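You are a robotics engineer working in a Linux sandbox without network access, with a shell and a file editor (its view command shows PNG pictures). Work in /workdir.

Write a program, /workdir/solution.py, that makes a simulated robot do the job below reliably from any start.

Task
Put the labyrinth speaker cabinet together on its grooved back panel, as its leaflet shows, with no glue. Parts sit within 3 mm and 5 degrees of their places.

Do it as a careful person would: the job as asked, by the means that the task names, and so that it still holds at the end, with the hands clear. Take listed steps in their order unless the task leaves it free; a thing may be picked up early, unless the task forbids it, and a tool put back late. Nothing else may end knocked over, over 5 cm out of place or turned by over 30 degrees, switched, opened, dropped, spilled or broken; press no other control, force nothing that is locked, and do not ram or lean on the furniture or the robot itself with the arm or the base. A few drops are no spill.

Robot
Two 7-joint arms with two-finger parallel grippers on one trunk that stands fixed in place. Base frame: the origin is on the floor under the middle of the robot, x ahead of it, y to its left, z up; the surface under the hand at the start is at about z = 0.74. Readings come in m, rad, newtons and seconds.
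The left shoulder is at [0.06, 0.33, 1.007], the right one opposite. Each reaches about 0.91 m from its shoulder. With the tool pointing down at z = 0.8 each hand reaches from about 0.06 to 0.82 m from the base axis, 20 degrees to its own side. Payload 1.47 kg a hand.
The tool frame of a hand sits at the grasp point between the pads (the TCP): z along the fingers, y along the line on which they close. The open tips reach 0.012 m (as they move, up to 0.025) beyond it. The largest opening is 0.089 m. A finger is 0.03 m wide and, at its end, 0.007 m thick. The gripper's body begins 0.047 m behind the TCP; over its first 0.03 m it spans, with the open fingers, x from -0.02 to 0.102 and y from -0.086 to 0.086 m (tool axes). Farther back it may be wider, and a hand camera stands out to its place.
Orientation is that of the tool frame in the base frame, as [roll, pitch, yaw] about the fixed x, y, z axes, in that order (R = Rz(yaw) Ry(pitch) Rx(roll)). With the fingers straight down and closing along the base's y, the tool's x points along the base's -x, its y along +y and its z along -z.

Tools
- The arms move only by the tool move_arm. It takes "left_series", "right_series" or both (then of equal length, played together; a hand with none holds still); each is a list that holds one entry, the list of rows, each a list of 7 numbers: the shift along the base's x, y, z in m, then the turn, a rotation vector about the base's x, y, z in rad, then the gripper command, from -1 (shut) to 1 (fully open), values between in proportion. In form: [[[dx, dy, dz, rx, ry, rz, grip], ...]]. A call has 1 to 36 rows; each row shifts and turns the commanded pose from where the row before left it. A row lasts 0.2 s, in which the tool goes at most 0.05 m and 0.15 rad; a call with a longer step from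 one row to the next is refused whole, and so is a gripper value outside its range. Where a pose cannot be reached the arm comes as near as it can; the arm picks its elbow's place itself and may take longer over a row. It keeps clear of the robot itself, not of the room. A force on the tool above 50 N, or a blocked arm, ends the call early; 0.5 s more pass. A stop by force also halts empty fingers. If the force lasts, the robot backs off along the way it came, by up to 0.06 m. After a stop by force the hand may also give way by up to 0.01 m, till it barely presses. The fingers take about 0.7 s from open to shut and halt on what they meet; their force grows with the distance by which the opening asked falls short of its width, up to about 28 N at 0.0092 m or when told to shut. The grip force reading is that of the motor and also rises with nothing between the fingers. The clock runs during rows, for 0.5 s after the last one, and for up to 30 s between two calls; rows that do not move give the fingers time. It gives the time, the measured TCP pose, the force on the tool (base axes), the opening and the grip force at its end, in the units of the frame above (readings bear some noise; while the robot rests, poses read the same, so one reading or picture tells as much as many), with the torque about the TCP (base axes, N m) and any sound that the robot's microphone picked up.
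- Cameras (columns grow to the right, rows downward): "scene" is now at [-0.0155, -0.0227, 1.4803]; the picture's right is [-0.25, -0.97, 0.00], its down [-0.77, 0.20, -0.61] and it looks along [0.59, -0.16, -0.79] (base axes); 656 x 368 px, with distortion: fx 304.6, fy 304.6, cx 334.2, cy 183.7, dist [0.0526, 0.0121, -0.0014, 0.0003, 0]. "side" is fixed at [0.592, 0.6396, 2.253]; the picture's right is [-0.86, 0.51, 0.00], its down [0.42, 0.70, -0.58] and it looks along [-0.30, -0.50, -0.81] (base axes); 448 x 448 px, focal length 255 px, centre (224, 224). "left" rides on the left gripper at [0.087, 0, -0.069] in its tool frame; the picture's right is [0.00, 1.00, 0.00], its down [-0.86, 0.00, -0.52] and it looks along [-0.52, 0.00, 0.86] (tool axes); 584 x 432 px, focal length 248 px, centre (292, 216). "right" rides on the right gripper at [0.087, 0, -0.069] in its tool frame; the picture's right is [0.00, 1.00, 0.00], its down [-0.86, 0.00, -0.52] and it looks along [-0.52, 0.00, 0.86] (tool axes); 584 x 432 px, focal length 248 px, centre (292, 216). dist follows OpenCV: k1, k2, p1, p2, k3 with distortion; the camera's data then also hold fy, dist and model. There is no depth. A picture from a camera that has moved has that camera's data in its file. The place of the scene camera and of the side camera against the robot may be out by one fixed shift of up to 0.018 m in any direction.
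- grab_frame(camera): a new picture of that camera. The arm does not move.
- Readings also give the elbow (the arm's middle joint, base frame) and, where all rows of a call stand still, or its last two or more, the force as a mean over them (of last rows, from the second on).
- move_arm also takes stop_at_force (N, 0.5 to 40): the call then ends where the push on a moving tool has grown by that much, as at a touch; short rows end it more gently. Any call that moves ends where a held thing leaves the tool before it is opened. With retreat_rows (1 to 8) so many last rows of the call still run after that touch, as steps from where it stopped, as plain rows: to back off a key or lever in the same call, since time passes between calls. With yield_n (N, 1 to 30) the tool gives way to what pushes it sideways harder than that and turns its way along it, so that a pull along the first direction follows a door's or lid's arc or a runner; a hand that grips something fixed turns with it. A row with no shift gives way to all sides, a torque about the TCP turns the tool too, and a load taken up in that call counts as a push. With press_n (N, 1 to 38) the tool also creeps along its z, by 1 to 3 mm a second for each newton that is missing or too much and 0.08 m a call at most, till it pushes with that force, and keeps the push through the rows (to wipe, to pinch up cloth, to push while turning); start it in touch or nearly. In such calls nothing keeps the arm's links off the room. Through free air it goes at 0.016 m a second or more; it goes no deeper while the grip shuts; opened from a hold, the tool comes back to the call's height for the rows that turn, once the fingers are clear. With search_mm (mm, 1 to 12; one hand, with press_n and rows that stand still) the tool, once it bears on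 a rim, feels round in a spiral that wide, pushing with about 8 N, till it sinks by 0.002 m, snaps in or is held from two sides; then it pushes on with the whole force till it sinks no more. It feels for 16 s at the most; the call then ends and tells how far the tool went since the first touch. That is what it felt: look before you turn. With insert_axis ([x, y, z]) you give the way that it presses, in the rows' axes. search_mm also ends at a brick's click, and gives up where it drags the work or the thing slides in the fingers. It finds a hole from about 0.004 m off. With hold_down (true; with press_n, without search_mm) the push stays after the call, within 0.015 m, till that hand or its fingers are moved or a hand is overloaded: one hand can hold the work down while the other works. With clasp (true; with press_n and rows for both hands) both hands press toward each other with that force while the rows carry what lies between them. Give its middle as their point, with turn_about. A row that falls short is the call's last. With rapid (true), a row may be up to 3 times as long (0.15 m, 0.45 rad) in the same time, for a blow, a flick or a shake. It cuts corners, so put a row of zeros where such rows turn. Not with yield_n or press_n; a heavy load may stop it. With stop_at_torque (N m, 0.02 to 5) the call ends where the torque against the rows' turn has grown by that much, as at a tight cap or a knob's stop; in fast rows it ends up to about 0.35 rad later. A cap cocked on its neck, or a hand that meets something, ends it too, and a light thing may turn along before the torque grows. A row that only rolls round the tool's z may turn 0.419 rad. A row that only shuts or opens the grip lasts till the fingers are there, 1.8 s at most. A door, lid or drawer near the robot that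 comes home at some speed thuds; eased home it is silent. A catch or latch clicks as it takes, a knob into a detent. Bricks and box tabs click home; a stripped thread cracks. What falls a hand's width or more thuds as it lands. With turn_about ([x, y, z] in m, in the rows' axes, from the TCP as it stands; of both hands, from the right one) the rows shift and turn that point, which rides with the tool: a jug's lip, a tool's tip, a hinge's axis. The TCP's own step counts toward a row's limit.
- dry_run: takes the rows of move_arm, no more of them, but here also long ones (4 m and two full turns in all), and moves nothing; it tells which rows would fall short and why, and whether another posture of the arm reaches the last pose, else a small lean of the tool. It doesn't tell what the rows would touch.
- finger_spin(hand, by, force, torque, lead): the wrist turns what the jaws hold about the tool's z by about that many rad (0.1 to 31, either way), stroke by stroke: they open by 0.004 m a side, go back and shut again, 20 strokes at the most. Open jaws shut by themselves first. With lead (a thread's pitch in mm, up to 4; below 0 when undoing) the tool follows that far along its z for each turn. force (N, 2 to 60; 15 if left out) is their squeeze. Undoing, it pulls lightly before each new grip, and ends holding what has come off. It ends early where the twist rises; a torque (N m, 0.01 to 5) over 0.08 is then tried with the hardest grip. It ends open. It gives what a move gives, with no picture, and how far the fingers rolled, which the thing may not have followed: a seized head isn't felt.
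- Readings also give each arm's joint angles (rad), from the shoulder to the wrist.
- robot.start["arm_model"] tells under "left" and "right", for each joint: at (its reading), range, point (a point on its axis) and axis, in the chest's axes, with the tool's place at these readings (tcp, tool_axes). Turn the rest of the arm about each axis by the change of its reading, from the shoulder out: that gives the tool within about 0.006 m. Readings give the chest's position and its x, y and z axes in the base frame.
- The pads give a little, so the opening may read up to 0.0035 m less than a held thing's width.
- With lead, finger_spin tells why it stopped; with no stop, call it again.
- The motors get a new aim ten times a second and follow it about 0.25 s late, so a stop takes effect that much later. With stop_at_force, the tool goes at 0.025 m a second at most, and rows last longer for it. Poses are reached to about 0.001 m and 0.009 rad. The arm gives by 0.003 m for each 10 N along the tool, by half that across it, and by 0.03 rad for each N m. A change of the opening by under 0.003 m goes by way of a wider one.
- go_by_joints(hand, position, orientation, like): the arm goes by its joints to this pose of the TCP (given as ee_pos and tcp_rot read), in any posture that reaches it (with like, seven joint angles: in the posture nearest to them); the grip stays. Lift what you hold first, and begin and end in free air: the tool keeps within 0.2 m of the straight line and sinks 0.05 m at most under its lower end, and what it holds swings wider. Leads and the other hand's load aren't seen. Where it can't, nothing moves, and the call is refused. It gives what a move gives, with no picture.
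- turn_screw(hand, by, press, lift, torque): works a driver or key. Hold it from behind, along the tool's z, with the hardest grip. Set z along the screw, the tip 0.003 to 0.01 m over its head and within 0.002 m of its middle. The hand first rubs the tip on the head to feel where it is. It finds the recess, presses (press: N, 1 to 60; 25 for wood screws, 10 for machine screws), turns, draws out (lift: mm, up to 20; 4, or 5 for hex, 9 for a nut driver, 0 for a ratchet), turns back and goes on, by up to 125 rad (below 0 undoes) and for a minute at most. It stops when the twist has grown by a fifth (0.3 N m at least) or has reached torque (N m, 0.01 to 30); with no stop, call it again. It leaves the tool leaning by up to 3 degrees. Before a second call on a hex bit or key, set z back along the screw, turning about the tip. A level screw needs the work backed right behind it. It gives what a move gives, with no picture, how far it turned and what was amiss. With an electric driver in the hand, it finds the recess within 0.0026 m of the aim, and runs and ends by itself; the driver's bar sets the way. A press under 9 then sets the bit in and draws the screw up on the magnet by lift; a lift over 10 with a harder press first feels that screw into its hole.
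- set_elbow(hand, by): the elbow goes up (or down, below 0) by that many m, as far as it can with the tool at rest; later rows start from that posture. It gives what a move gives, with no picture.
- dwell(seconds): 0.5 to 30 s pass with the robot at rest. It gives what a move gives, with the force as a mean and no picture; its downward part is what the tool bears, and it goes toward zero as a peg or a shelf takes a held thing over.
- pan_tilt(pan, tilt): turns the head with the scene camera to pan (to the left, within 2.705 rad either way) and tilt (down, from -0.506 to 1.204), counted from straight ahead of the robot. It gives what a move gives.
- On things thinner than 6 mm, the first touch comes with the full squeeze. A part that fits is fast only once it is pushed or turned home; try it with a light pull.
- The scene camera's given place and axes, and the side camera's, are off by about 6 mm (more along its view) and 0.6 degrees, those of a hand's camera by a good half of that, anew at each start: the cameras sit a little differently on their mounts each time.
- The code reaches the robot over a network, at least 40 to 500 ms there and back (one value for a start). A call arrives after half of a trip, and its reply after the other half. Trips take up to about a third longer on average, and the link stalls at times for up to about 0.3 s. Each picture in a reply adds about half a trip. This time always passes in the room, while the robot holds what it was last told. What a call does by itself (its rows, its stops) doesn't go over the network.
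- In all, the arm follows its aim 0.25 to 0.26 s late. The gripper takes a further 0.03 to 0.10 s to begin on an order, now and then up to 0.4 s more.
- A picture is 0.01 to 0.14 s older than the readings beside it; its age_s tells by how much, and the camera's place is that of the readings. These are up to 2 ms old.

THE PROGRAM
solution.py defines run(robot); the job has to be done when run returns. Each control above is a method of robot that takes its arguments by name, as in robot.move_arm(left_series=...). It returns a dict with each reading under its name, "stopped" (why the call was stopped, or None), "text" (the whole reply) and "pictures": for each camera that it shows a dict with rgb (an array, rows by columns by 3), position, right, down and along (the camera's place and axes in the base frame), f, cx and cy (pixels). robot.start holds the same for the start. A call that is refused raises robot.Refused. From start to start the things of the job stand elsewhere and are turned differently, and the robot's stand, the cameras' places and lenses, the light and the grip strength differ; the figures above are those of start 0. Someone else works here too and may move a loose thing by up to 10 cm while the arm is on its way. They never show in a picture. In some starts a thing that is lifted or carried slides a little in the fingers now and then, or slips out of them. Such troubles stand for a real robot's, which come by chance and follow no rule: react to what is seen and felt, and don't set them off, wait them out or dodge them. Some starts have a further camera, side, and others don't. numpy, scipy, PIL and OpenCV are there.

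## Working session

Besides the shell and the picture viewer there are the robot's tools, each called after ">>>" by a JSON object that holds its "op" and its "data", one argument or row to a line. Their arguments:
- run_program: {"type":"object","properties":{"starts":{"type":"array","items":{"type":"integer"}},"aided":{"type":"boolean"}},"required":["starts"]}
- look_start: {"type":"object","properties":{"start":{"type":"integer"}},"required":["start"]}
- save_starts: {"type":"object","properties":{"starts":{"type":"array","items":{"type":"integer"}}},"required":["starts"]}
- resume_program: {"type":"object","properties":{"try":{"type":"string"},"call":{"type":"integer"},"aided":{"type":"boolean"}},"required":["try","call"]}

Start 0 reads:
time_s: 0.0
left_ee_pos: [0.4298, 0.1717, 1.0612]
left_tcp_rot: [-3.142, 0.0, -3.141]
left_contact_force: [0.2, 0.4, 0.3]
left_torque: [-0.02, -0.02, -0.01]
left_gripper_width: 0.0887
left_gripper_force: 0.0
left_joint angles: [0.688, -0.271, -0.246, 2.042, -0.066, 1.363, -2.677]
left_elbow: [0.0467, 0.3566, 1.3048]
right_ee_pos: [0.6059, -0.2642, 0.9882]
right_tcp_rot: [3.141, 0.0, -3.14]
right_contact_force: [-0.6, -1.1, -0.2]
right_torque: [0.05, 0.0, -0.02]
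right_gripper_width: 0.0889
right_gripper_force: 0.0
right_joint angles: [-0.908, 0.74, 1.438, 1.611, -0.738, 1.452, -2.55]
right_elbow: [0.2267, -0.4584, 1.2182]
chest position: [0.0, -0.0001, 1.007]
chest axes: [[1.0, 0.0004, 0.0], [-0.0004, 1.0, 0.0], [0.0, 0.0, 1.0]]
head pan, tilt: [-0.257, 0.913]
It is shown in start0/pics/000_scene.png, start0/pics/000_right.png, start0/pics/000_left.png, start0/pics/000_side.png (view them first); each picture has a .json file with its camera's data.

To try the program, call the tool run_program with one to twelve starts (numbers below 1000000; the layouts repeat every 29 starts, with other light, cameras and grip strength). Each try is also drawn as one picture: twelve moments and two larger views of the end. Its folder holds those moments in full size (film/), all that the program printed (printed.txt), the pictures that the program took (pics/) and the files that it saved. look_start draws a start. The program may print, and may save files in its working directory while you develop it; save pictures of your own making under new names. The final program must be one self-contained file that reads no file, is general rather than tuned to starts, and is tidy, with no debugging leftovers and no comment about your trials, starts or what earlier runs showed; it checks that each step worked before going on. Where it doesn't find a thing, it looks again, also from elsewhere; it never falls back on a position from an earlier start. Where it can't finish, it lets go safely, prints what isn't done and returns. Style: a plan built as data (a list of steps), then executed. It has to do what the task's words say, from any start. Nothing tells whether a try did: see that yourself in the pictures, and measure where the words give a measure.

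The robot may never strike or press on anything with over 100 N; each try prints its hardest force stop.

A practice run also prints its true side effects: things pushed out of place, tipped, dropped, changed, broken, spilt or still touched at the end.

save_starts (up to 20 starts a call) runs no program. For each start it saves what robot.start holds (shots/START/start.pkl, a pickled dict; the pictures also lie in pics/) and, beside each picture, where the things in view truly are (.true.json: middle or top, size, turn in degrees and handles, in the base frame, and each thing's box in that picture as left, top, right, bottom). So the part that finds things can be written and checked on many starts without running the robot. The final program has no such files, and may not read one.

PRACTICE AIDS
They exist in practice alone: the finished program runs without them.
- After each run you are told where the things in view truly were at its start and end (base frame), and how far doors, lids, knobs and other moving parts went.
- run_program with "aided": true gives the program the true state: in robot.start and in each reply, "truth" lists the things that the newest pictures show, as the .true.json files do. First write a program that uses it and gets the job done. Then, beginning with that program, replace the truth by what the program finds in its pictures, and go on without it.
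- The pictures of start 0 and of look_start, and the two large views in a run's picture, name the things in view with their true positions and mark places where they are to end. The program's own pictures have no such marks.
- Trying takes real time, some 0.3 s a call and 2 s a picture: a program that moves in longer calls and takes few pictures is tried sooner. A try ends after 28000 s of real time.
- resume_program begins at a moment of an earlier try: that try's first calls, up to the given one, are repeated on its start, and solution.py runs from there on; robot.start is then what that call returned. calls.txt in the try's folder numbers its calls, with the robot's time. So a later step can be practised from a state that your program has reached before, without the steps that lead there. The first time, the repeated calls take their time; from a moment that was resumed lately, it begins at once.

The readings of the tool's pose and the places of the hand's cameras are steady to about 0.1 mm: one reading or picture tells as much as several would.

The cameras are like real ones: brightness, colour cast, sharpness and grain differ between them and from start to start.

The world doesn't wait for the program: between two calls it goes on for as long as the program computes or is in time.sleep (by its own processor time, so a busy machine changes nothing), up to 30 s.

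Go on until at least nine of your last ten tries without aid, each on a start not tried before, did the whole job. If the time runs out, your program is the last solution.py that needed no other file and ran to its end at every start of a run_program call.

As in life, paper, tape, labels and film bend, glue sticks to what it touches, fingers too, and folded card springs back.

```bash
cd /workdir; ls -laR . | head -50; nproc; free -g; python3 -c "import cv2, scipy, numpy; print(cv2.__version__, scipy.__version__, numpy.__version__)"; for f in start0/pics/*.json; do echo $f; cat $f; echo; done
```

```text
.:
total 16
drwxr-xr-x  4 agent agent 4096 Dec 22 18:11 .
drwxr-xr-x 22 root  root  4096 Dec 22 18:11 ..
drwxr-xr-x  2 agent agent 4096 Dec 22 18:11 pics
drwxr-xr-x  3 agent agent 4096 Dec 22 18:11 start0

./pics:
total 8
drwxr-xr-x 2 agent agent 4096 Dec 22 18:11 .
drwxr-xr-x 4 agent agent 4096 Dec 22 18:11 ..

./start0:
total 12
drwxr-xr-x 3 agent agent 4096 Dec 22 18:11 .
drwxr-xr-x 4 agent agent 4096 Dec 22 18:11 ..
drwxr-xr-x 2 agent agent 4096 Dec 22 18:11 pics

./start0/pics:
total 1328
drwxr-xr-x 2 agent agent   4096 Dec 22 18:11 .
drwxr-xr-x 3 agent agent   4096 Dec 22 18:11 ..
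-rw-r--r-- 1 agent agent    195 Jan  1  1970 000_left.json
-rw-r--r-- 1 agent agent 363861 Jan  1  1970 000_left.png
-rw-r--r-- 1 agent agent    192 Jan  1  1970 000_right.json
-rw-r--r-- 1 agent agent 315205 Jan  1  1970 000_right.png
-rw-r--r-- 1 agent agent    278 Jan  1  1970 000_scene.json
-rw-r--r-- 1 agent agent 336494 Jan  1  1970 000_scene.png
-rw-r--r-- 1 agent agent    196 Jan  1  1970 000_side.json
-rw-r--r-- 1 agent agent 312591 Jan  1  1970 000_side.png
2
               total        used        free      shared  buff/cache   available
Mem:               3           0           3           0           0           3
Swap:              0           0           0
4.12.0 1.16.1 2.3.5
start0/pics/000_left.json
{"position": [0.3425, 0.1716, 1.1301], "right": [-0.0007, 1.0, -0.0001], "down": [0.8563, 0.0007, 0.5164], "along": [0.5164, 0.0004, -0.8563], "f": 247.7, "cx": 292.0, "cy": 216.0, "age_s": 0.04}
start0/pics/000_right.json
{"position": [0.5188, -0.2647, 1.0556], "right": [-0.0012, 1.0, 0.0003], "down": [0.856, 0.0009, 0.517], "along": [0.517, 0.0009, -0.856], "f": 247.7, "cx": 292.0, "cy": 216.0, "age_s": 0.031}
start0/pics/000_scene.json
{"position": [-0.0155, -0.0227, 1.4803], "right": [-0.2537, -0.9673, 0.0], "down": [-0.765, 0.2006, -0.6119], "along": [0.5919, -0.1552, -0.7909], "f": 304.6, "cx": 334.2, "cy": 183.7, "fy": 304.6, "dist": [0.0526, 0.0121, -0.0014, 0.0003, 0], "model": "radial", "age_s": 0.042}
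start0/pics/000_side.json
{"position": [0.592, 0.6396, 2.253], "right": [-0.8599, 0.5105, 0.0], "down": [0.4155, 0.6998, -0.5811], "along": [-0.2967, -0.4997, -0.8138], "f": 254.7, "cx": 224.0, "cy": 224.0, "age_s": 0.036}
```

View /workdir/start0/pics/000_scene.png

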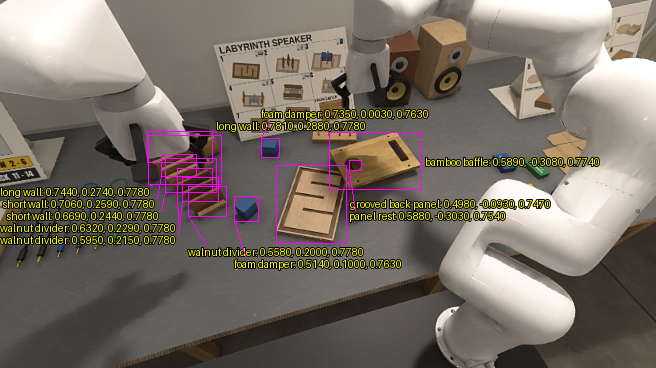

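View /workdir/start0/pics/000_right.png

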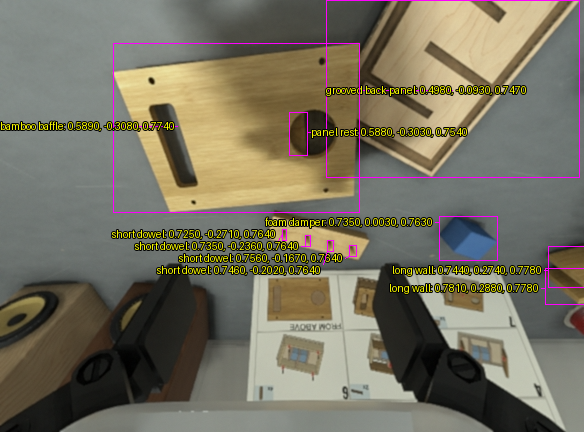

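View /workdir/start0/pics/000_left.png

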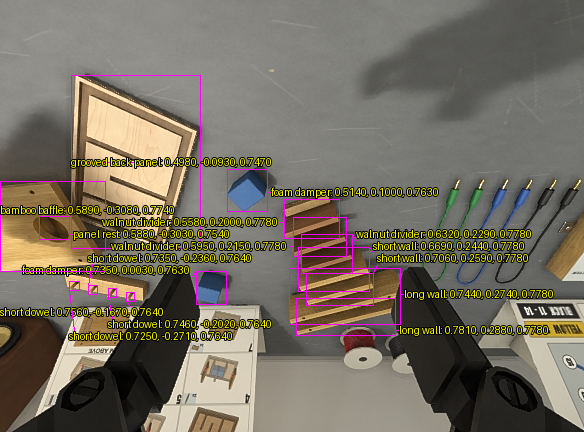

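View /workdir/start0/pics/000_side.png

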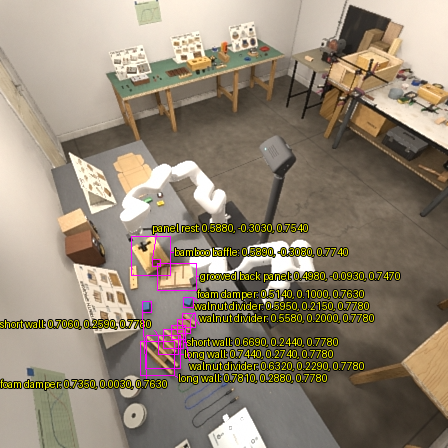

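>>> {"op": "save_starts", "data": {
  "starts": [0,1,2,3,4,5,6,7,8,9,10,11,12,13,14]
}}

```text
shots/0: start.pkl, pics/000_scene.true.json, pics/000_right.true.json, pics/000_left.true.json, pics/000_side.true.json
shots/1: start.pkl, pics/000_scene.true.json, pics/000_right.true.json, pics/000_left.true.json, pics/000_side.true.json
shots/2: start.pkl, pics/000_scene.true.json, pics/000_right.true.json, pics/000_left.true.json, pics/000_side.true.json
shots/3: start.pkl, pics/000_scene.true.json, pics/000_right.true.json, pics/000_left.true.json, pics/000_side.true.json
shots/4: start.pkl, pics/000_scene.true.json, pics/000_right.true.json, pics/000_left.true.json, pics/000_side.true.json
shots/5: start.pkl, pics/000_scene.true.json, pics/000_right.true.json, pics/000_left.true.json, pics/000_side.true.json
shots/6: start.pkl, pics/000_scene.true.json, pics/000_right.true.json, pics/000_left.true.json, pics/000_side.true.json
shots/7: start.pkl, pics/000_scene.true.json, pics/000_right.true.json, pics/000_left.true.json, pics/000_side.true.json
shots/8: start.pkl, pics/000_scene.true.json, pics/000_right.true.json, pics/000_left.true.json, pics/000_side.true.json
shots/9: start.pkl, pics/000_scene.true.json, pics/000_right.true.json, pics/000_left.true.json, pics/000_side.true.json
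shots/10: start.pkl, pics/000_scene.true.json, pics/000_right.true.json, pics/000_left.true.json, pics/000_side.true.json
shots/11: start.pkl, pics/000_scene.true.json, pics/000_right.true.json, pics/000_left.true.json, pics/000_side.true.json
shots/12: start.pkl, pics/000_scene.true.json, pics/000_right.true.json, pics/000_left.true.json, pics/000_side.true.json
shots/13: start.pkl, pics/000_scene.true.json, pics/000_right.true.json, pics/000_left.true.json, pics/000_side.true.json
shots/14: start.pkl, pics/000_scene.true.json, pics/000_right.true.json, pics/000_left.true.json, pics/000_side.true.json
```

>>> {"op": "save_starts", "data": {
  "starts": [15,16,17,18,19,20,21,22,23,24,25,26,27,28]
}}

```text
shots/15: start.pkl, pics/000_scene.true.json, pics/000_right.true.json, pics/000_left.true.json, pics/000_side.true.json
shots/16: start.pkl, pics/000_scene.true.json, pics/000_right.true.json, pics/000_left.true.json, pics/000_side.true.json
shots/17: start.pkl, pics/000_scene.true.json, pics/000_right.true.json, pics/000_left.true.json, pics/000_side.true.json
shots/18: start.pkl, pics/000_scene.true.json, pics/000_right.true.json, pics/000_left.true.json, pics/000_side.true.json
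shots/19: start.pkl, pics/000_scene.true.json, pics/000_right.true.json, pics/000_left.true.json, pics/000_side.true.json
shots/20: start.pkl, pics/000_scene.true.json, pics/000_right.true.json, pics/000_left.true.json, pics/000_side.true.json
shots/21: start.pkl, pics/000_scene.true.json, pics/000_right.true.json, pics/000_left.true.json, pics/000_side.true.json
shots/22: start.pkl, pics/000_scene.true.json, pics/000_right.true.json, pics/000_left.true.json, pics/000_side.true.json
shots/23: start.pkl, pics/000_scene.true.json, pics/000_right.true.json, pics/000_left.true.json, pics/000_side.true.json
shots/24: start.pkl, pics/000_scene.true.json, pics/000_right.true.json, pics/000_left.true.json, pics/000_side.true.json
shots/25: start.pkl, pics/000_scene.true.json, pics/000_right.true.json, pics/000_left.true.json, pics/000_side.true.json
shots/26: start.pkl, pics/000_scene.true.json, pics/000_right.true.json, pics/000_left.true.json, pics/000_side.true.json
shots/27: start.pkl, pics/000_scene.true.json, pics/000_right.true.json, pics/000_left.true.json, pics/000_side.true.json
shots/28: start.pkl, pics/000_scene.true.json, pics/000_right.true.json, pics/000_left.true.json, pics/000_side.true.json
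```

```bash
cd /workdir; ls -la shots/0 shots/0/pics; cat shots/0/pics/000_left.true.json; python3 -c "
import pickle
d=pickle.load(open('shots/0/start.pkl','rb'))
for k,v in d.items():
    if k=='pictures':
        for c,p in v.items(): print(c,{a:(b.shape if hasattr(b,'shape') else b) for a,b in p.items()})
    else: print(k,repr(v))
"
```

```text
shots/0:
total 2792
drwxr-xr-x  3 agent agent    4096 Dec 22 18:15 .
drwxr-xr-x 31 agent agent    4096 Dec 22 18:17 ..
drwxr-xr-x  2 agent agent    4096 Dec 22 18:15 pics
-rw-r--r--  1 agent agent 2845313 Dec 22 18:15 start.pkl

shots/0/pics:
total 1312
drwxr-xr-x 2 agent agent   4096 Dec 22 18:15 .
drwxr-xr-x 3 agent agent   4096 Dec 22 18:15 ..
-rw-r--r-- 1 agent agent    195 Jan  1  1970 000_left.json
-rw-r--r-- 1 agent agent 353851 Jan  1  1970 000_left.png
-rw-r--r-- 1 agent agent   2779 Jan  1  1970 000_left.true.json
-rw-r--r-- 1 agent agent    192 Jan  1  1970 000_right.json
-rw-r--r-- 1 agent agent 309795 Jan  1  1970 000_right.png
-rw-r--r-- 1 agent agent   2612 Jan  1  1970 000_right.true.json
-rw-r--r-- 1 agent agent    278 Jan  1  1970 000_scene.json
-rw-r--r-- 1 agent agent 328718 Jan  1  1970 000_scene.png
-rw-r--r-- 1 agent agent   2673 Jan  1  1970 000_scene.true.json
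-rw-r--r-- 1 agent agent    196 Jan  1  1970 000_side.json
-rw-r--r-- 1 agent agent 300873 Jan  1  1970 000_side.png
-rw-r--r-- 1 agent agent   2673 Jan  1  1970 000_side.true.json
{"time_s": 0.0, "things": [{"name": "grooved back panel", "centre": [0.498, -0.093, 0.747], "size": [0.24, 0.16, 0.015], "yaw": -26.0, "tilt": 0, "foot_top_z": [0.74, 0.755], "box": [71, 75, 200, 248]}, {"name": "long wall", "centre": [0.781, 0.288, 0.778], "size": [0.23, 0.012, 0.06], "yaw": -68.0, "tilt": 0, "foot_top_z": [0.748, 0.808], "box": [296, 298, 395, 335]}, {"name": "long wall", "centre": [0.744, 0.274, 0.778], "size": [0.23, 0.012, 0.06], "yaw": -68.0, "tilt": 0, "foot_top_z": [0.748, 0.808], "box": [289, 268, 400, 324]}, {"name": "short wall", "centre": [0.706, 0.259, 0.778], "size": [0.125, 0.012, 0.06], "yaw": -68.0, "tilt": 0, "foot_top_z": [0.748, 0.808], "box": [306, 273, 373, 305]}, {"name": "short wall", "centre": [0.669, 0.244, 0.778], "size": [0.125, 0.012, 0.06], "yaw": -68.0, "tilt": 0, "foot_top_z": [0.748, 0.808], "box": [298, 247, 369, 291]}, {"name": "walnut divider", "centre": [0.632, 0.229, 0.778], "size": [0.088, 0.009, 0.06], "yaw": -68.0, "tilt": 0, "foot_top_z": [0.748, 0.808], "box": [301, 234, 352, 273]}, {"name": "walnut divider", "centre": [0.595, 0.215, 0.778], "size": [0.088, 0.009, 0.06], "yaw": -68.0, "tilt": 0, "foot_top_z": [0.748, 0.808], "box": [293, 217, 346, 256]}, {"name": "walnut divider", "centre": [0.558, 0.2, 0.778], "size": [0.088, 0.009, 0.06], "yaw": -68.0, "tilt": 0, "foot_top_z": [0.748, 0.808], "box": [284, 199, 339, 238]}, {"name": "foam damper", "centre": [0.735, 0.003, 0.763], "size": [0.039, 0.046, 0.046], "yaw": 159.0, "tilt": 0, "foot_top_z": [0.74, 0.786], "box": [196, 271, 226, 304]}, {"name": "foam damper", "centre": [0.514,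 0.1, 0.763], "size": [0.039, 0.046, 0.046], "yaw": -142.0, "tilt": 0, "foot_top_z": [0.74, 0.786], "box": [227, 169, 267, 211]}, {"name": "short dowel", "centre": [0.756, -0.167, 0.764], "size": [0.006, 0.006, 0.03], "yaw": -106.0, "tilt": 0, "foot_top_z": [0.749, 0.779], "box": [126, 292, 134, 301]}, {"name": "short dowel", "centre": [0.746, -0.202, 0.764], "size": [0.006, 0.006, 0.03], "yaw": -106.0, "tilt": 0, "foot_top_z": [0.749, 0.779], "box": [108, 288, 116, 297]}, {"name": "short dowel", "centre": [0.735, -0.236, 0.764], "size": [0.006, 0.006, 0.03], "yaw": -106.0, "tilt": 0, "foot_top_z": [0.749, 0.779], "box": [88, 285, 97, 294]}, {"name": "short dowel", "centre": [0.725, -0.271, 0.764], "size": [0.006, 0.006, 0.03], "yaw": -106.0, "tilt": 0, "foot_top_z": [0.749, 0.779], "box": [69, 281, 79, 290]}, {"name": "bamboo baffle", "centre": [0.589, -0.308, 0.774], "size": [0.24, 0.16, 0.012], "yaw": -84.0, "tilt": 0, "foot_top_z": [0.768, 0.78], "box": [0, 181, 105, 271]}, {"name": "panel rest", "centre": [0.588, -0.303, 0.754], "size": [0.12, 0.1, 0.028], "yaw": -84.0, "tilt": 0, "foot_top_z": [0.74, 0.768], "box": [39, 216, 69, 239]}]}stopped None
text 'time_s: 0.0\nleft_ee_pos: [0.4298, 0.1717, 1.0612]\nleft_tcp_rot: [-3.142, 0.0, -3.141]\nleft_contact_force: [0.2, 0.4, 0.3]\nleft_torque: [-0.02, -0.02, -0.01]\nleft_gripper_width: 0.0887\nleft_gripper_force: 0.0\nleft_joint angles: [0.688, -0.271, -0.246, 2.042, -0.066, 1.363, -2.677]\nleft_elbow: [0.0467, 0.3566, 1.3048]\nright_ee_pos: [0.6059, -0.2642, 0.9882]\nright_tcp_rot: [3.141, 0.0, -3.14]\nright_contact_force: [-0.6, -1.1, -0.2]\nright_torque: [0.05, 0.0, -0.02]\nright_gripper_width: 0.0889\nright_gripper_force: 0.0\nright_joint angles: [-0.908, 0.74, 1.438, 1.611, -0.738, 1.452, -2.55]\nright_elbow: [0.2267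, -0.4584, 1.2182]\nchest position: [0.0, -0.0001, 1.007]\nchest axes: [[1.0, 0.0004, 0.0], [-0.0004, 1.0, 0.0], [0.0, 0.0, 1.0]]\nhead pan, tilt: [-0.257, 0.913]'
time_s 0.0
left_ee_pos [0.4298, 0.1717, 1.0612]
left_tcp_rot [-3.142, 0.0, -3.141]
left_contact_force [0.2, 0.4, 0.3]
left_torque [-0.02, -0.02, -0.01]
left_gripper_width 0.0887
left_gripper_force 0.0
left_joint angles [0.688, -0.271, -0.246, 2.042, -0.066, 1.363, -2.677]
left_elbow [0.0467, 0.3566, 1.3048]
right_ee_pos [0.6059, -0.2642, 0.9882]
right_tcp_rot [3.141, 0.0, -3.14]
right_contact_force [-0.6, -1.1, -0.2]
right_torque [0.05, 0.0, -0.02]
right_gripper_width 0.0889
right_gripper_force 0.0
right_joint angles [-0.908, 0.74, 1.438, 1.611, -0.738, 1.452, -2.55]
right_elbow [0.2267, -0.4584, 1.2182]
chest position [0.0, -0.0001, 1.007]
chest axes [[1.0, 0.0004, 0.0], [-0.0004, 1.0, 0.0], [0.0, 0.0, 1.0]]
head pan, tilt [-0.257, 0.913]
scene {'position': (3,), 'right': (3,), 'down': (3,), 'along': (3,), 'f': 304.6, 'cx': 334.2, 'cy': 183.7, 'fy': 304.6, 'dist': (5,), 'model': 'radial', 'age_s': 0.042, 'rgb': (368, 656, 3)}
right {'position': (3,), 'right': (3,), 'down': (3,), 'along': (3,), 'f': 247.7, 'cx': 292.0, 'cy': 216.0, 'age_s': 0.031, 'rgb': (432, 584, 3)}
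left {'position': (3,), 'right': (3,), 'down': (3,), 'along': (3,), 'f': 247.7, 'cx': 292.0, 'cy': 216.0, 'age_s': 0.04, 'rgb': (432, 584, 3)}
side {'position': (3,), 'right': (3,), 'down': (3,), 'along': (3,), 'f': 254.7, 'cx': 224.0, 'cy': 224.0, 'age_s': 0.036, 'rgb': (448, 448, 3)}
arm_model {'left': {'at': [0.68836, -0.27, -0.24609, 2.04169, -0.0665, 1.36275, -2.67664], 'range': [[-3.05433, 3.05433], [-2.02458, 2.05949], [-3.05433, 3.05433], [-0.05236, 3.15905], [-3.05433, 3.05433], [-1.65806, 3.10669], [-3.05433, 3.05433]], 'point': [[0.06, 0.33, 0.0], [0.06, 0.33, 0.0], [-0.0004, 0.3797, 0.2824], [0.0457, 0.3584, 0.296], [0.3618, 0.2057, 0.3009], [0.3618, 0.2057, 0.3009], [0.4298, 0.1716, 0.2039]], 'axis': [[0.0, 0.0, -1.0], [0.6352, 0.7723, 0.0], [0.2061, -0.1695, -0.9638], [0.4347, 0.8982, -0.065], [-0.8748, 0.4383, 0.2066], [0.448, 0.894, 0.0], [0.0, 0.0, 1.0]], 'slides': [False, False, False, False, False, False, False], 'tcp': [0.4298, 0.1716, 0.0541], 'tool_axes': [[-1.0, -0.0004, 0.0], [-0.0004, 1.0, 0.0], [0.0, 0.0, -1.0]]}, 'right': {'at': [-0.90722, 0.74002, 1.43885, 1.61146, -0.73862, 1.45142, -2.54905], 'range': [[-3.05433, 3.05433], [-2.02458, 2.05949], [-3.05433, 3.05433], [-0.05236, 3.15905], [-3.05433, 3.05433], [-1.65806, 3.10669], [-3.05433, 3.05433]], 'point': [[0.06, -0.33, 0.0], [0.06, -0.33, 0.0], [0.1817, -0.4857, 0.2164], [0.2258, -0.4576, 0.2117], [0.5426, -0.3069, 0.228], [0.5426, -0.3069, 0.228], [0.6057, -0.2644, 0.131]], 'axis': [[0.0, 0.0, 1.0], [0.7878, 0.6159, 0.0], [0.4153, -0.5313, 0.7384], [-0.3473, 0.6577, 0.6685], [0.8232, 0.5552, -0.1186], [-0.5591, 0.8291, -0.0001], [0.0006, 0.0002, -1.0]], 'slides': [False, False, False, False, False, False, False], 'tcp': [0.6058, -0.2644, -0.0187], 'tool_axes': [[-1.0, -0.0009, -0.0006], [-0.0009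, 1.0, 0.0002], [0.0006, 0.0002, -1.0]]}}
```

```bash
cd /workdir; mkdir -p tools view; cat > tools/truth.py <<'E'
import json,glob,pickle,numpy as np
def truth(s):
    out=[]
    for f in sorted(glob.glob(f'/workdir/shots/{s}/pics/*.true.json')):
        for t in json.load(open(f))['things']:
            if not any(o['name']==t['name'] and o['centre']==t['centre'] for o in out): out.append(t)
    return out
def start(s): return pickle.load(open(f'/workdir/shots/{s}/start.pkl','rb'))
if __name__=='__main__':
    for s in range(29):
        T=truth(s); d=start(s)
        print('==',s,d['left_ee_pos'],d['right_ee_pos'],d['chest position'],d['head pan, tilt'],list(d['pictures']))
        for t in T: print('  ',t['name'],t['centre'],t['size'],t['yaw'],t['tilt'])
E
python3 tools/truth.py | head -150
```

```text
== 0 [0.4298, 0.1717, 1.0612] [0.6059, -0.2642, 0.9882] [0.0, -0.0001, 1.007] [-0.257, 0.913] ['scene', 'right', 'left', 'side']
   grooved back panel [0.498, -0.093, 0.747] [0.24, 0.16, 0.015] -26.0 0
   long wall [0.781, 0.288, 0.778] [0.23, 0.012, 0.06] -68.0 0
   long wall [0.744, 0.274, 0.778] [0.23, 0.012, 0.06] -68.0 0
   short wall [0.706, 0.259, 0.778] [0.125, 0.012, 0.06] -68.0 0
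   short wall [0.669, 0.244, 0.778] [0.125, 0.012, 0.06] -68.0 0
   walnut divider [0.632, 0.229, 0.778] [0.088, 0.009, 0.06] -68.0 0
   walnut divider [0.595, 0.215, 0.778] [0.088, 0.009, 0.06] -68.0 0
   walnut divider [0.558, 0.2, 0.778] [0.088, 0.009, 0.06] -68.0 0
   foam damper [0.735, 0.003, 0.763] [0.039, 0.046, 0.046] 159.0 0
   foam damper [0.514, 0.1, 0.763] [0.039, 0.046, 0.046] -142.0 0
   short dowel [0.756, -0.167, 0.764] [0.006, 0.006, 0.03] -106.0 0
   short dowel [0.746, -0.202, 0.764] [0.006, 0.006, 0.03] -106.0 0
   short dowel [0.735, -0.236, 0.764] [0.006, 0.006, 0.03] -106.0 0
   short dowel [0.725, -0.271, 0.764] [0.006, 0.006, 0.03] -106.0 0
   bamboo baffle [0.589, -0.308, 0.774] [0.24, 0.16, 0.012] -84.0 0
   panel rest [0.588, -0.303, 0.754] [0.12, 0.1, 0.028] -84.0 0
== 1 [0.427, 0.1782, 1.0523] [0.4491, -0.6696, 1.0537] [-0.0, -0.0001, 1.0069] [-0.14, 0.927] ['scene', 'right', 'left', 'side']
   grooved back panel [0.478, -0.1, 0.747] [0.24, 0.16, 0.015] -133.0 0
   long wall [0.725, 0.256, 0.778] [0.23, 0.012, 0.06] -90.0 0
   long wall [0.685, 0.256, 0.778] [0.23, 0.012, 0.06] -90.0 0
   short wall [0.645, 0.256, 0.778] [0.125, 0.012, 0.06] -90.0 0
   short wall [0.605, 0.256, 0.778] [0.125, 0.012, 0.06] -90.0 0
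   walnut divider [0.565, 0.256, 0.778] [0.088, 0.009, 0.06] -90.0 0
   walnut divider [0.525, 0.256, 0.778] [0.088, 0.009, 0.06] -90.0 0
   walnut divider [0.485, 0.256, 0.778] [0.088, 0.009, 0.06] -90.0 0
   foam damper [0.715, 0.071, 0.763] [0.039, 0.046, 0.046] 117.0 0
   foam damper [0.549, 0.101, 0.763] [0.039, 0.046, 0.046] -136.0 0
   short dowel [0.762, -0.23, 0.764] [0.006, 0.006, 0.03] -97.0 0
   short dowel [0.757, -0.266, 0.764] [0.006, 0.006, 0.03] -97.0 0
   short dowel [0.753, -0.302, 0.764] [0.006, 0.006, 0.03] -97.0 0
   short dowel [0.748, -0.337, 0.764] [0.006, 0.006, 0.03] -97.0 0
   bamboo baffle [0.565, -0.376, 0.774] [0.24, 0.16, 0.012] -122.0 0
   blue terminal pack [0.48, -0.705, 0.75] [0.062, 0.044, 0.021] -3.0 0
== 2 [0.3744, 0.1148, 1.0748] [0.4269, -0.1794, 1.0495] [0.0, 0.0, 1.007] [-0.175, 0.892] ['scene', 'right', 'left', 'side']
   grooved back panel [0.586, -0.079, 0.747] [0.24, 0.16, 0.015] -89.0 0
   long wall [0.68, 0.2, 0.778] [0.23, 0.012, 0.06] -69.0 0
   long wall [0.643, 0.186, 0.778] [0.23, 0.012, 0.06] -69.0 0
   short wall [0.606, 0.172, 0.778] [0.125, 0.012, 0.06] -69.0 0
   short wall [0.568, 0.157, 0.778] [0.125, 0.012, 0.06] -69.0 0
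   walnut divider [0.531, 0.143, 0.778] [0.088, 0.009, 0.06] -69.0 0
   walnut divider [0.494, 0.129, 0.778] [0.088, 0.009, 0.06] -69.0 0
   walnut divider [0.456, 0.114, 0.778] [0.088, 0.009, 0.06] -69.0 0
   foam damper [0.452, -0.058, 0.763] [0.039, 0.046, 0.046] 62.0 0
   foam damper [0.751, -0.064, 0.763] [0.039, 0.046, 0.046] -151.0 0
   bamboo baffle [0.532, -0.382, 0.774] [0.24, 0.16, 0.012] -62.0 0
   panel rest [0.53, -0.377, 0.754] [0.12, 0.1, 0.028] -62.0 0
   panel rack [0.568, 0.157, 0.75] [0.08, 0.28, 0.02] -69.0 0
   dowel block [0.744, -0.263, 0.75] [0.15, 0.04, 0.02] -105.0 0
== 3 [0.4865, 0.6207, 1.027] [0.4295, -0.3007, 1.0013] [-0.0002, 0.0001, 1.0069] [-0.321, 0.963] ['scene', 'right', 'left', 'side']
   grooved back panel [0.4, -0.181, 0.747] [0.24, 0.16, 0.015] 108.0 0
   long wall [0.746, 0.135, 0.778] [0.23, 0.012, 0.06] -84.0 0
   long wall [0.707, 0.131, 0.778] [0.23, 0.012, 0.06] -84.0 0
   short wall [0.667, 0.128, 0.778] [0.125, 0.012, 0.06] -84.0 0
   short wall [0.627, 0.124, 0.778] [0.125, 0.012, 0.06] -84.0 0
   walnut divider [0.587, 0.12, 0.778] [0.088, 0.009, 0.06] -84.0 0
   walnut divider [0.547, 0.116, 0.778] [0.088, 0.009, 0.06] -84.0 0
   walnut divider [0.508, 0.112, 0.778] [0.088, 0.009, 0.06] -84.0 0
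   foam damper [0.628, -0.032, 0.763] [0.039, 0.046, 0.046] -28.0 0
   foam damper [0.737, -0.17, 0.763] [0.039, 0.046, 0.046] 101.0 0
   short dowel [0.59, -0.162, 0.764] [0.006, 0.006, 0.03] -65.0 0
   short dowel [0.605, -0.195, 0.764] [0.006, 0.006, 0.03] -65.0 0
   short dowel [0.62, -0.227, 0.764] [0.006, 0.006, 0.03] -65.0 0
   short dowel [0.636, -0.26, 0.764] [0.006, 0.006, 0.03] -65.0 0
   bamboo baffle [0.508, -0.461, 0.774] [0.24, 0.16, 0.012] -114.0 0
   black banana plug [0.53, 0.545, 0.746] [0.012, 0.012, 0.056] -90.0 90
== 4 [0.4345, 0.159, 1.0041] [0.3126, -0.6409, 1.0801] [-0.0, 0.0001, 1.007] [-0.229, 0.927] ['scene', 'right', 'left', 'side']
   grooved back panel [0.443, -0.161, 0.747] [0.24, 0.16, 0.015] 111.0 0
   long wall [0.64, 0.205, 0.778] [0.23, 0.012, 0.06] -86.0 0
   long wall [0.6, 0.203, 0.778] [0.23, 0.012, 0.06] -86.0 0
   short wall [0.56, 0.2, 0.778] [0.125, 0.012, 0.06] -86.0 0
   short wall [0.52, 0.198, 0.778] [0.125, 0.012, 0.06] -86.0 0
   walnut divider [0.48, 0.195, 0.778] [0.088, 0.009, 0.06] -86.0 0
   walnut divider [0.44, 0.193, 0.778] [0.088, 0.009, 0.06] -86.0 0
   walnut divider [0.4, 0.19, 0.778] [0.088, 0.009, 0.06] -86.0 0
   foam damper [0.47, 0.053, 0.763] [0.039, 0.046, 0.046] 18.0 0
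   foam damper [0.712, -0.162, 0.763] [0.039, 0.046, 0.046] 8.0 0
   short dowel [0.718, -0.299, 0.764] [0.006, 0.006, 0.03] -83.0 0
   short dowel [0.722, -0.335, 0.764] [0.006, 0.006, 0.03] -83.0 0
   short dowel [0.726, -0.371, 0.764] [0.006, 0.006, 0.03] -83.0 0
   bamboo baffle [0.53, -0.427, 0.774] [0.24, 0.16, 0.012] -66.0 0
   panel rack [0.52, 0.198, 0.75] [0.08, 0.28, 0.02] -86.0 0
   yellow capacitor [0.36, -0.755, 0.75] [0.046, 0.032, 0.021] -6.0 0
== 5 [0.455, 0.2797, 0.9804] [0.4561, -0.6611, 1.0124] [-0.0, 0.0, 1.007] [0.014, 0.881] ['scene', 'right', 'left', 'side']
   grooved back panel [0.533, 0.024, 0.747] [0.24, 0.16, 0.015] 66.0 0
   long wall [0.755, 0.271, 0.778] [0.23, 0.012, 0.06] -89.0 0
   long wall [0.715, 0.271, 0.778] [0.23, 0.012, 0.06] -89.0 0
   short wall [0.675, 0.27, 0.778] [0.125, 0.012, 0.06] -89.0 0
   short wall [0.635, 0.269, 0.778] [0.125, 0.012, 0.06] -89.0 0
   walnut divider [0.595, 0.268, 0.778] [0.088, 0.009, 0.06] -89.0 0
   walnut divider [0.555, 0.267, 0.778] [0.088, 0.009, 0.06] -89.0 0
   walnut divider [0.515, 0.266, 0.778] [0.088, 0.009, 0.06] -89.0 0
   foam damper [0.789, 0.02, 0.763] [0.039, 0.046, 0.046] -57.0 0
   foam damper [0.705, -0.095, 0.763] [0.039, 0.046, 0.046] -37.0 0
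   short dowel [0.714, -0.22, 0.764] [0.006, 0.006, 0.03] -100.0 0
   short dowel [0.708, -0.256, 0.764] [0.006, 0.006, 0.03] -100.0 0
   short dowel [0.702, -0.291, 0.764] [0.006, 0.006, 0.03] -100.0 0
   short dowel [0.696, -0.326, 0.764] [0.006, 0.006, 0.03] -100.0 0
   bamboo baffle [0.541, -0.27, 0.774] [0.24, 0.16, 0.012] -93.0 0
   yellow capacitor [0.41, -0.655, 0.75] [0.046, 0.032, 0.021] -6.0 0
== 6 [0.4434, 0.6754, 1.0308] [0.3484, -0.608, 1.0194] [0.0001, 0.0001, 1.0067] [0.038, 0.789] ['scene', 'right', 'left', 'side']
   grooved back panel [0.465, -0.001, 0.747] [0.24, 0.16, 0.015] 1.0 0
   long wall [0.739, 0.19, 0.778] [0.23, 0.012, 0.06] -103.0 0
   long wall [0.7, 0.199, 0.778] [0.23, 0.012, 0.06] -103.0 0
   short wall [0.661, 0.208, 0.778] [0.125, 0.012, 0.06] -103.0 0
   short wall [0.622, 0.218, 0.778] [0.125, 0.012, 0.06] -103.0 0
   walnut divider [0.583, 0.227, 0.778] [0.088, 0.009, 0.06] -103.0 0
   walnut divider [0.545, 0.236, 0.778] [0.088, 0.009, 0.06] -103.0 0
   walnut divider [0.506, 0.246, 0.778] [0.088, 0.009, 0.06] -103.0 0
   foam damper [0.673, -0.088, 0.763] [0.039, 0.046, 0.046] -125.0 0
   foam damper [0.721, -0.18, 0.763] [0.039, 0.046, 0.046] 10.0 0
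   short dowel [0.725, -0.26, 0.764] [0.006, 0.006, 0.03] -63.0 0
   bamboo baffle [0.517, -0.286, 0.774] [0.24, 0.16, 0.012] -126.0 0
   yellow capacitor [0.41, -0.705, 0.75] [0.046, 0.032, 0.021] -6.0 0
   black banana plug [0.58, 0.645, 0.746] [0.012, 0.012, 0.056] -90.0 90
   black banana plug [0.58, 0.605, 0.746] [0.012, 0.012, 0.056] -90.0 90
   black coil [0.38, -0.79, 0.75] [0.048, 0.048, 0.021] -90.0 0
== 7 [0.4529, 0.2536, 1.0124] [0.4461, -0.6723, 0.9843] [0.0002, 0.0001, 1.007] [-0.113, 0.913] ['scene', 'right', 'left', 'side']
   grooved back panel [0.562, -0.012, 0.747] [0.24, 0.16, 0.015] -92.0 0
   long wall [0.655, 0.273, 0.778] [0.23, 0.012, 0.06] -69.0 0
   long wall [0.618, 0.259, 0.778] [0.23, 0.012, 0.06] -69.0 0
   short wall [0.58, 0.245, 0.778] [0.125, 0.012, 0.06] -69.0 0
   short wall [0.543, 0.231, 0.778] [0.125, 0.012, 0.06] -69.0 0
   walnut divider [0.505, 0.216, 0.778] [0.088, 0.009, 0.06] -69.0 0
   walnut divider [0.468, 0.202, 0.778] [0.088, 0.009, 0.06] -69.0 0
   walnut divider [0.431, 0.188, 0.778] [0.088, 0.009, 0.06] -69.0 0
   foam damper [0.395, 0.003, 0.763] [0.039, 0.046, 0.046] 50.0 0
   foam damper [0.704, -0.086, 0.763] [0.039, 0.046, 0.046] -97.0 0
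   short dowel [0.72, -0.177, 0.764] [0.006, 0.006, 0.03] -83.0 0
   short dowel [0.724, -0.213, 0.764] [0.006, 0.006, 0.03] -83.0 0
   short dowel [0.728, -0.248, 0.764] [0.006, 0.006, 0.03] -83.0 0
   short dowel [0.733, -0.284, 0.764] [0.006, 0.006, 0.03] -83.0 0
   bamboo baffle [0.549, -0.374, 0.774] [0.24, 0.16, 0.012] -65.0 0
   blue terminal pack [0.48, -0.705, 0.75] [0.062, 0.044, 0.021] -3.0 0
== 8 [0.3996, 0.2337, 1.0457] [0.4357, -0.1569, 1.0537] [-0.0, -0.0001, 1.007] [-0.105, 0.895] ['scene', 'right', 'left', 'side']
   grooved back panel [0.547, 0.017, 0.747] [0.24, 0.16, 0.015] 122.0 0
   long wall [0.749, 0.252, 0.778] [0.23, 0.012, 0.06] -93.0 0
   long wall [0.709, 0.253, 0.778] [0.23, 0.012, 0.06] -93.0 0
   short wall [0.669, 0.255, 0.778] [0.125, 0.012, 0.06] -93.0 0
   short wall [0.629, 0.257, 0.778] [0.125, 0.012, 0.06] -93.0 0
   walnut divider [0.589, 0.259, 0.778] [0.088, 0.009, 0.06] -93.0 0
   walnut divider [0.549, 0.261, 0.778] [0.088, 0.009, 0.06] -93.0 0
   walnut divider [0.509, 0.263, 0.778] [0.088, 0.009, 0.06] -93.0 0
   foam damper [0.743, 0.101, 0.763] [0.039, 0.046, 0.046] -87.0 0
   foam damper [0.727, -0.029, 0.763] [0.039, 0.046, 0.046] -27.0 0
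   short dowel [0.748, -0.107, 0.764] [0.006, 0.006, 0.03] -84.0 0
   short dowel [0.751, -0.143, 0.764] [0.006, 0.006, 0.03] -84.0 0
   short dowel [0.755, -0.179, 0.764] [0.006, 0.006, 0.03] -84.0 0
   short dowel [0.759, -0.215, 0.764] [0.006, 0.006, 0.03] -84.0 0
   bamboo baffle [0.595, -0.285, 0.774] [0.24, 0.16, 0.012] -100.0 0Traceback (most recent call last):
  File "/workdir/tools/truth.py", line 13, in <module>
    for t in T: print('  ',t['name'],t['centre'],t['size'],t['yaw'],t['tilt'])
                ~~~~~^^^^^^^^^^^^^^^^^^^^^^^^^^^^^^^^^^^^^^^^^^^^^^^^^^^^^^^^^
BrokenPipeError: [Errno 32] Broken pipe
```

```bash
cd /workdir; python3 -c "
import cv2,numpy as np
for k in range(0,29,6):
    ims=[cv2.imread(f'shots/{s}/pics/000_scene.png') if s<29 else np.zeros((368,656,3),np.uint8) for s in range(k,k+6)]
    cv2.imwrite(f'view/scenes{k//6}.png',np.vstack([np.hstack(ims[i:i+2]) for i in (0,2,4)]))
"
```

```text
(no output)
```

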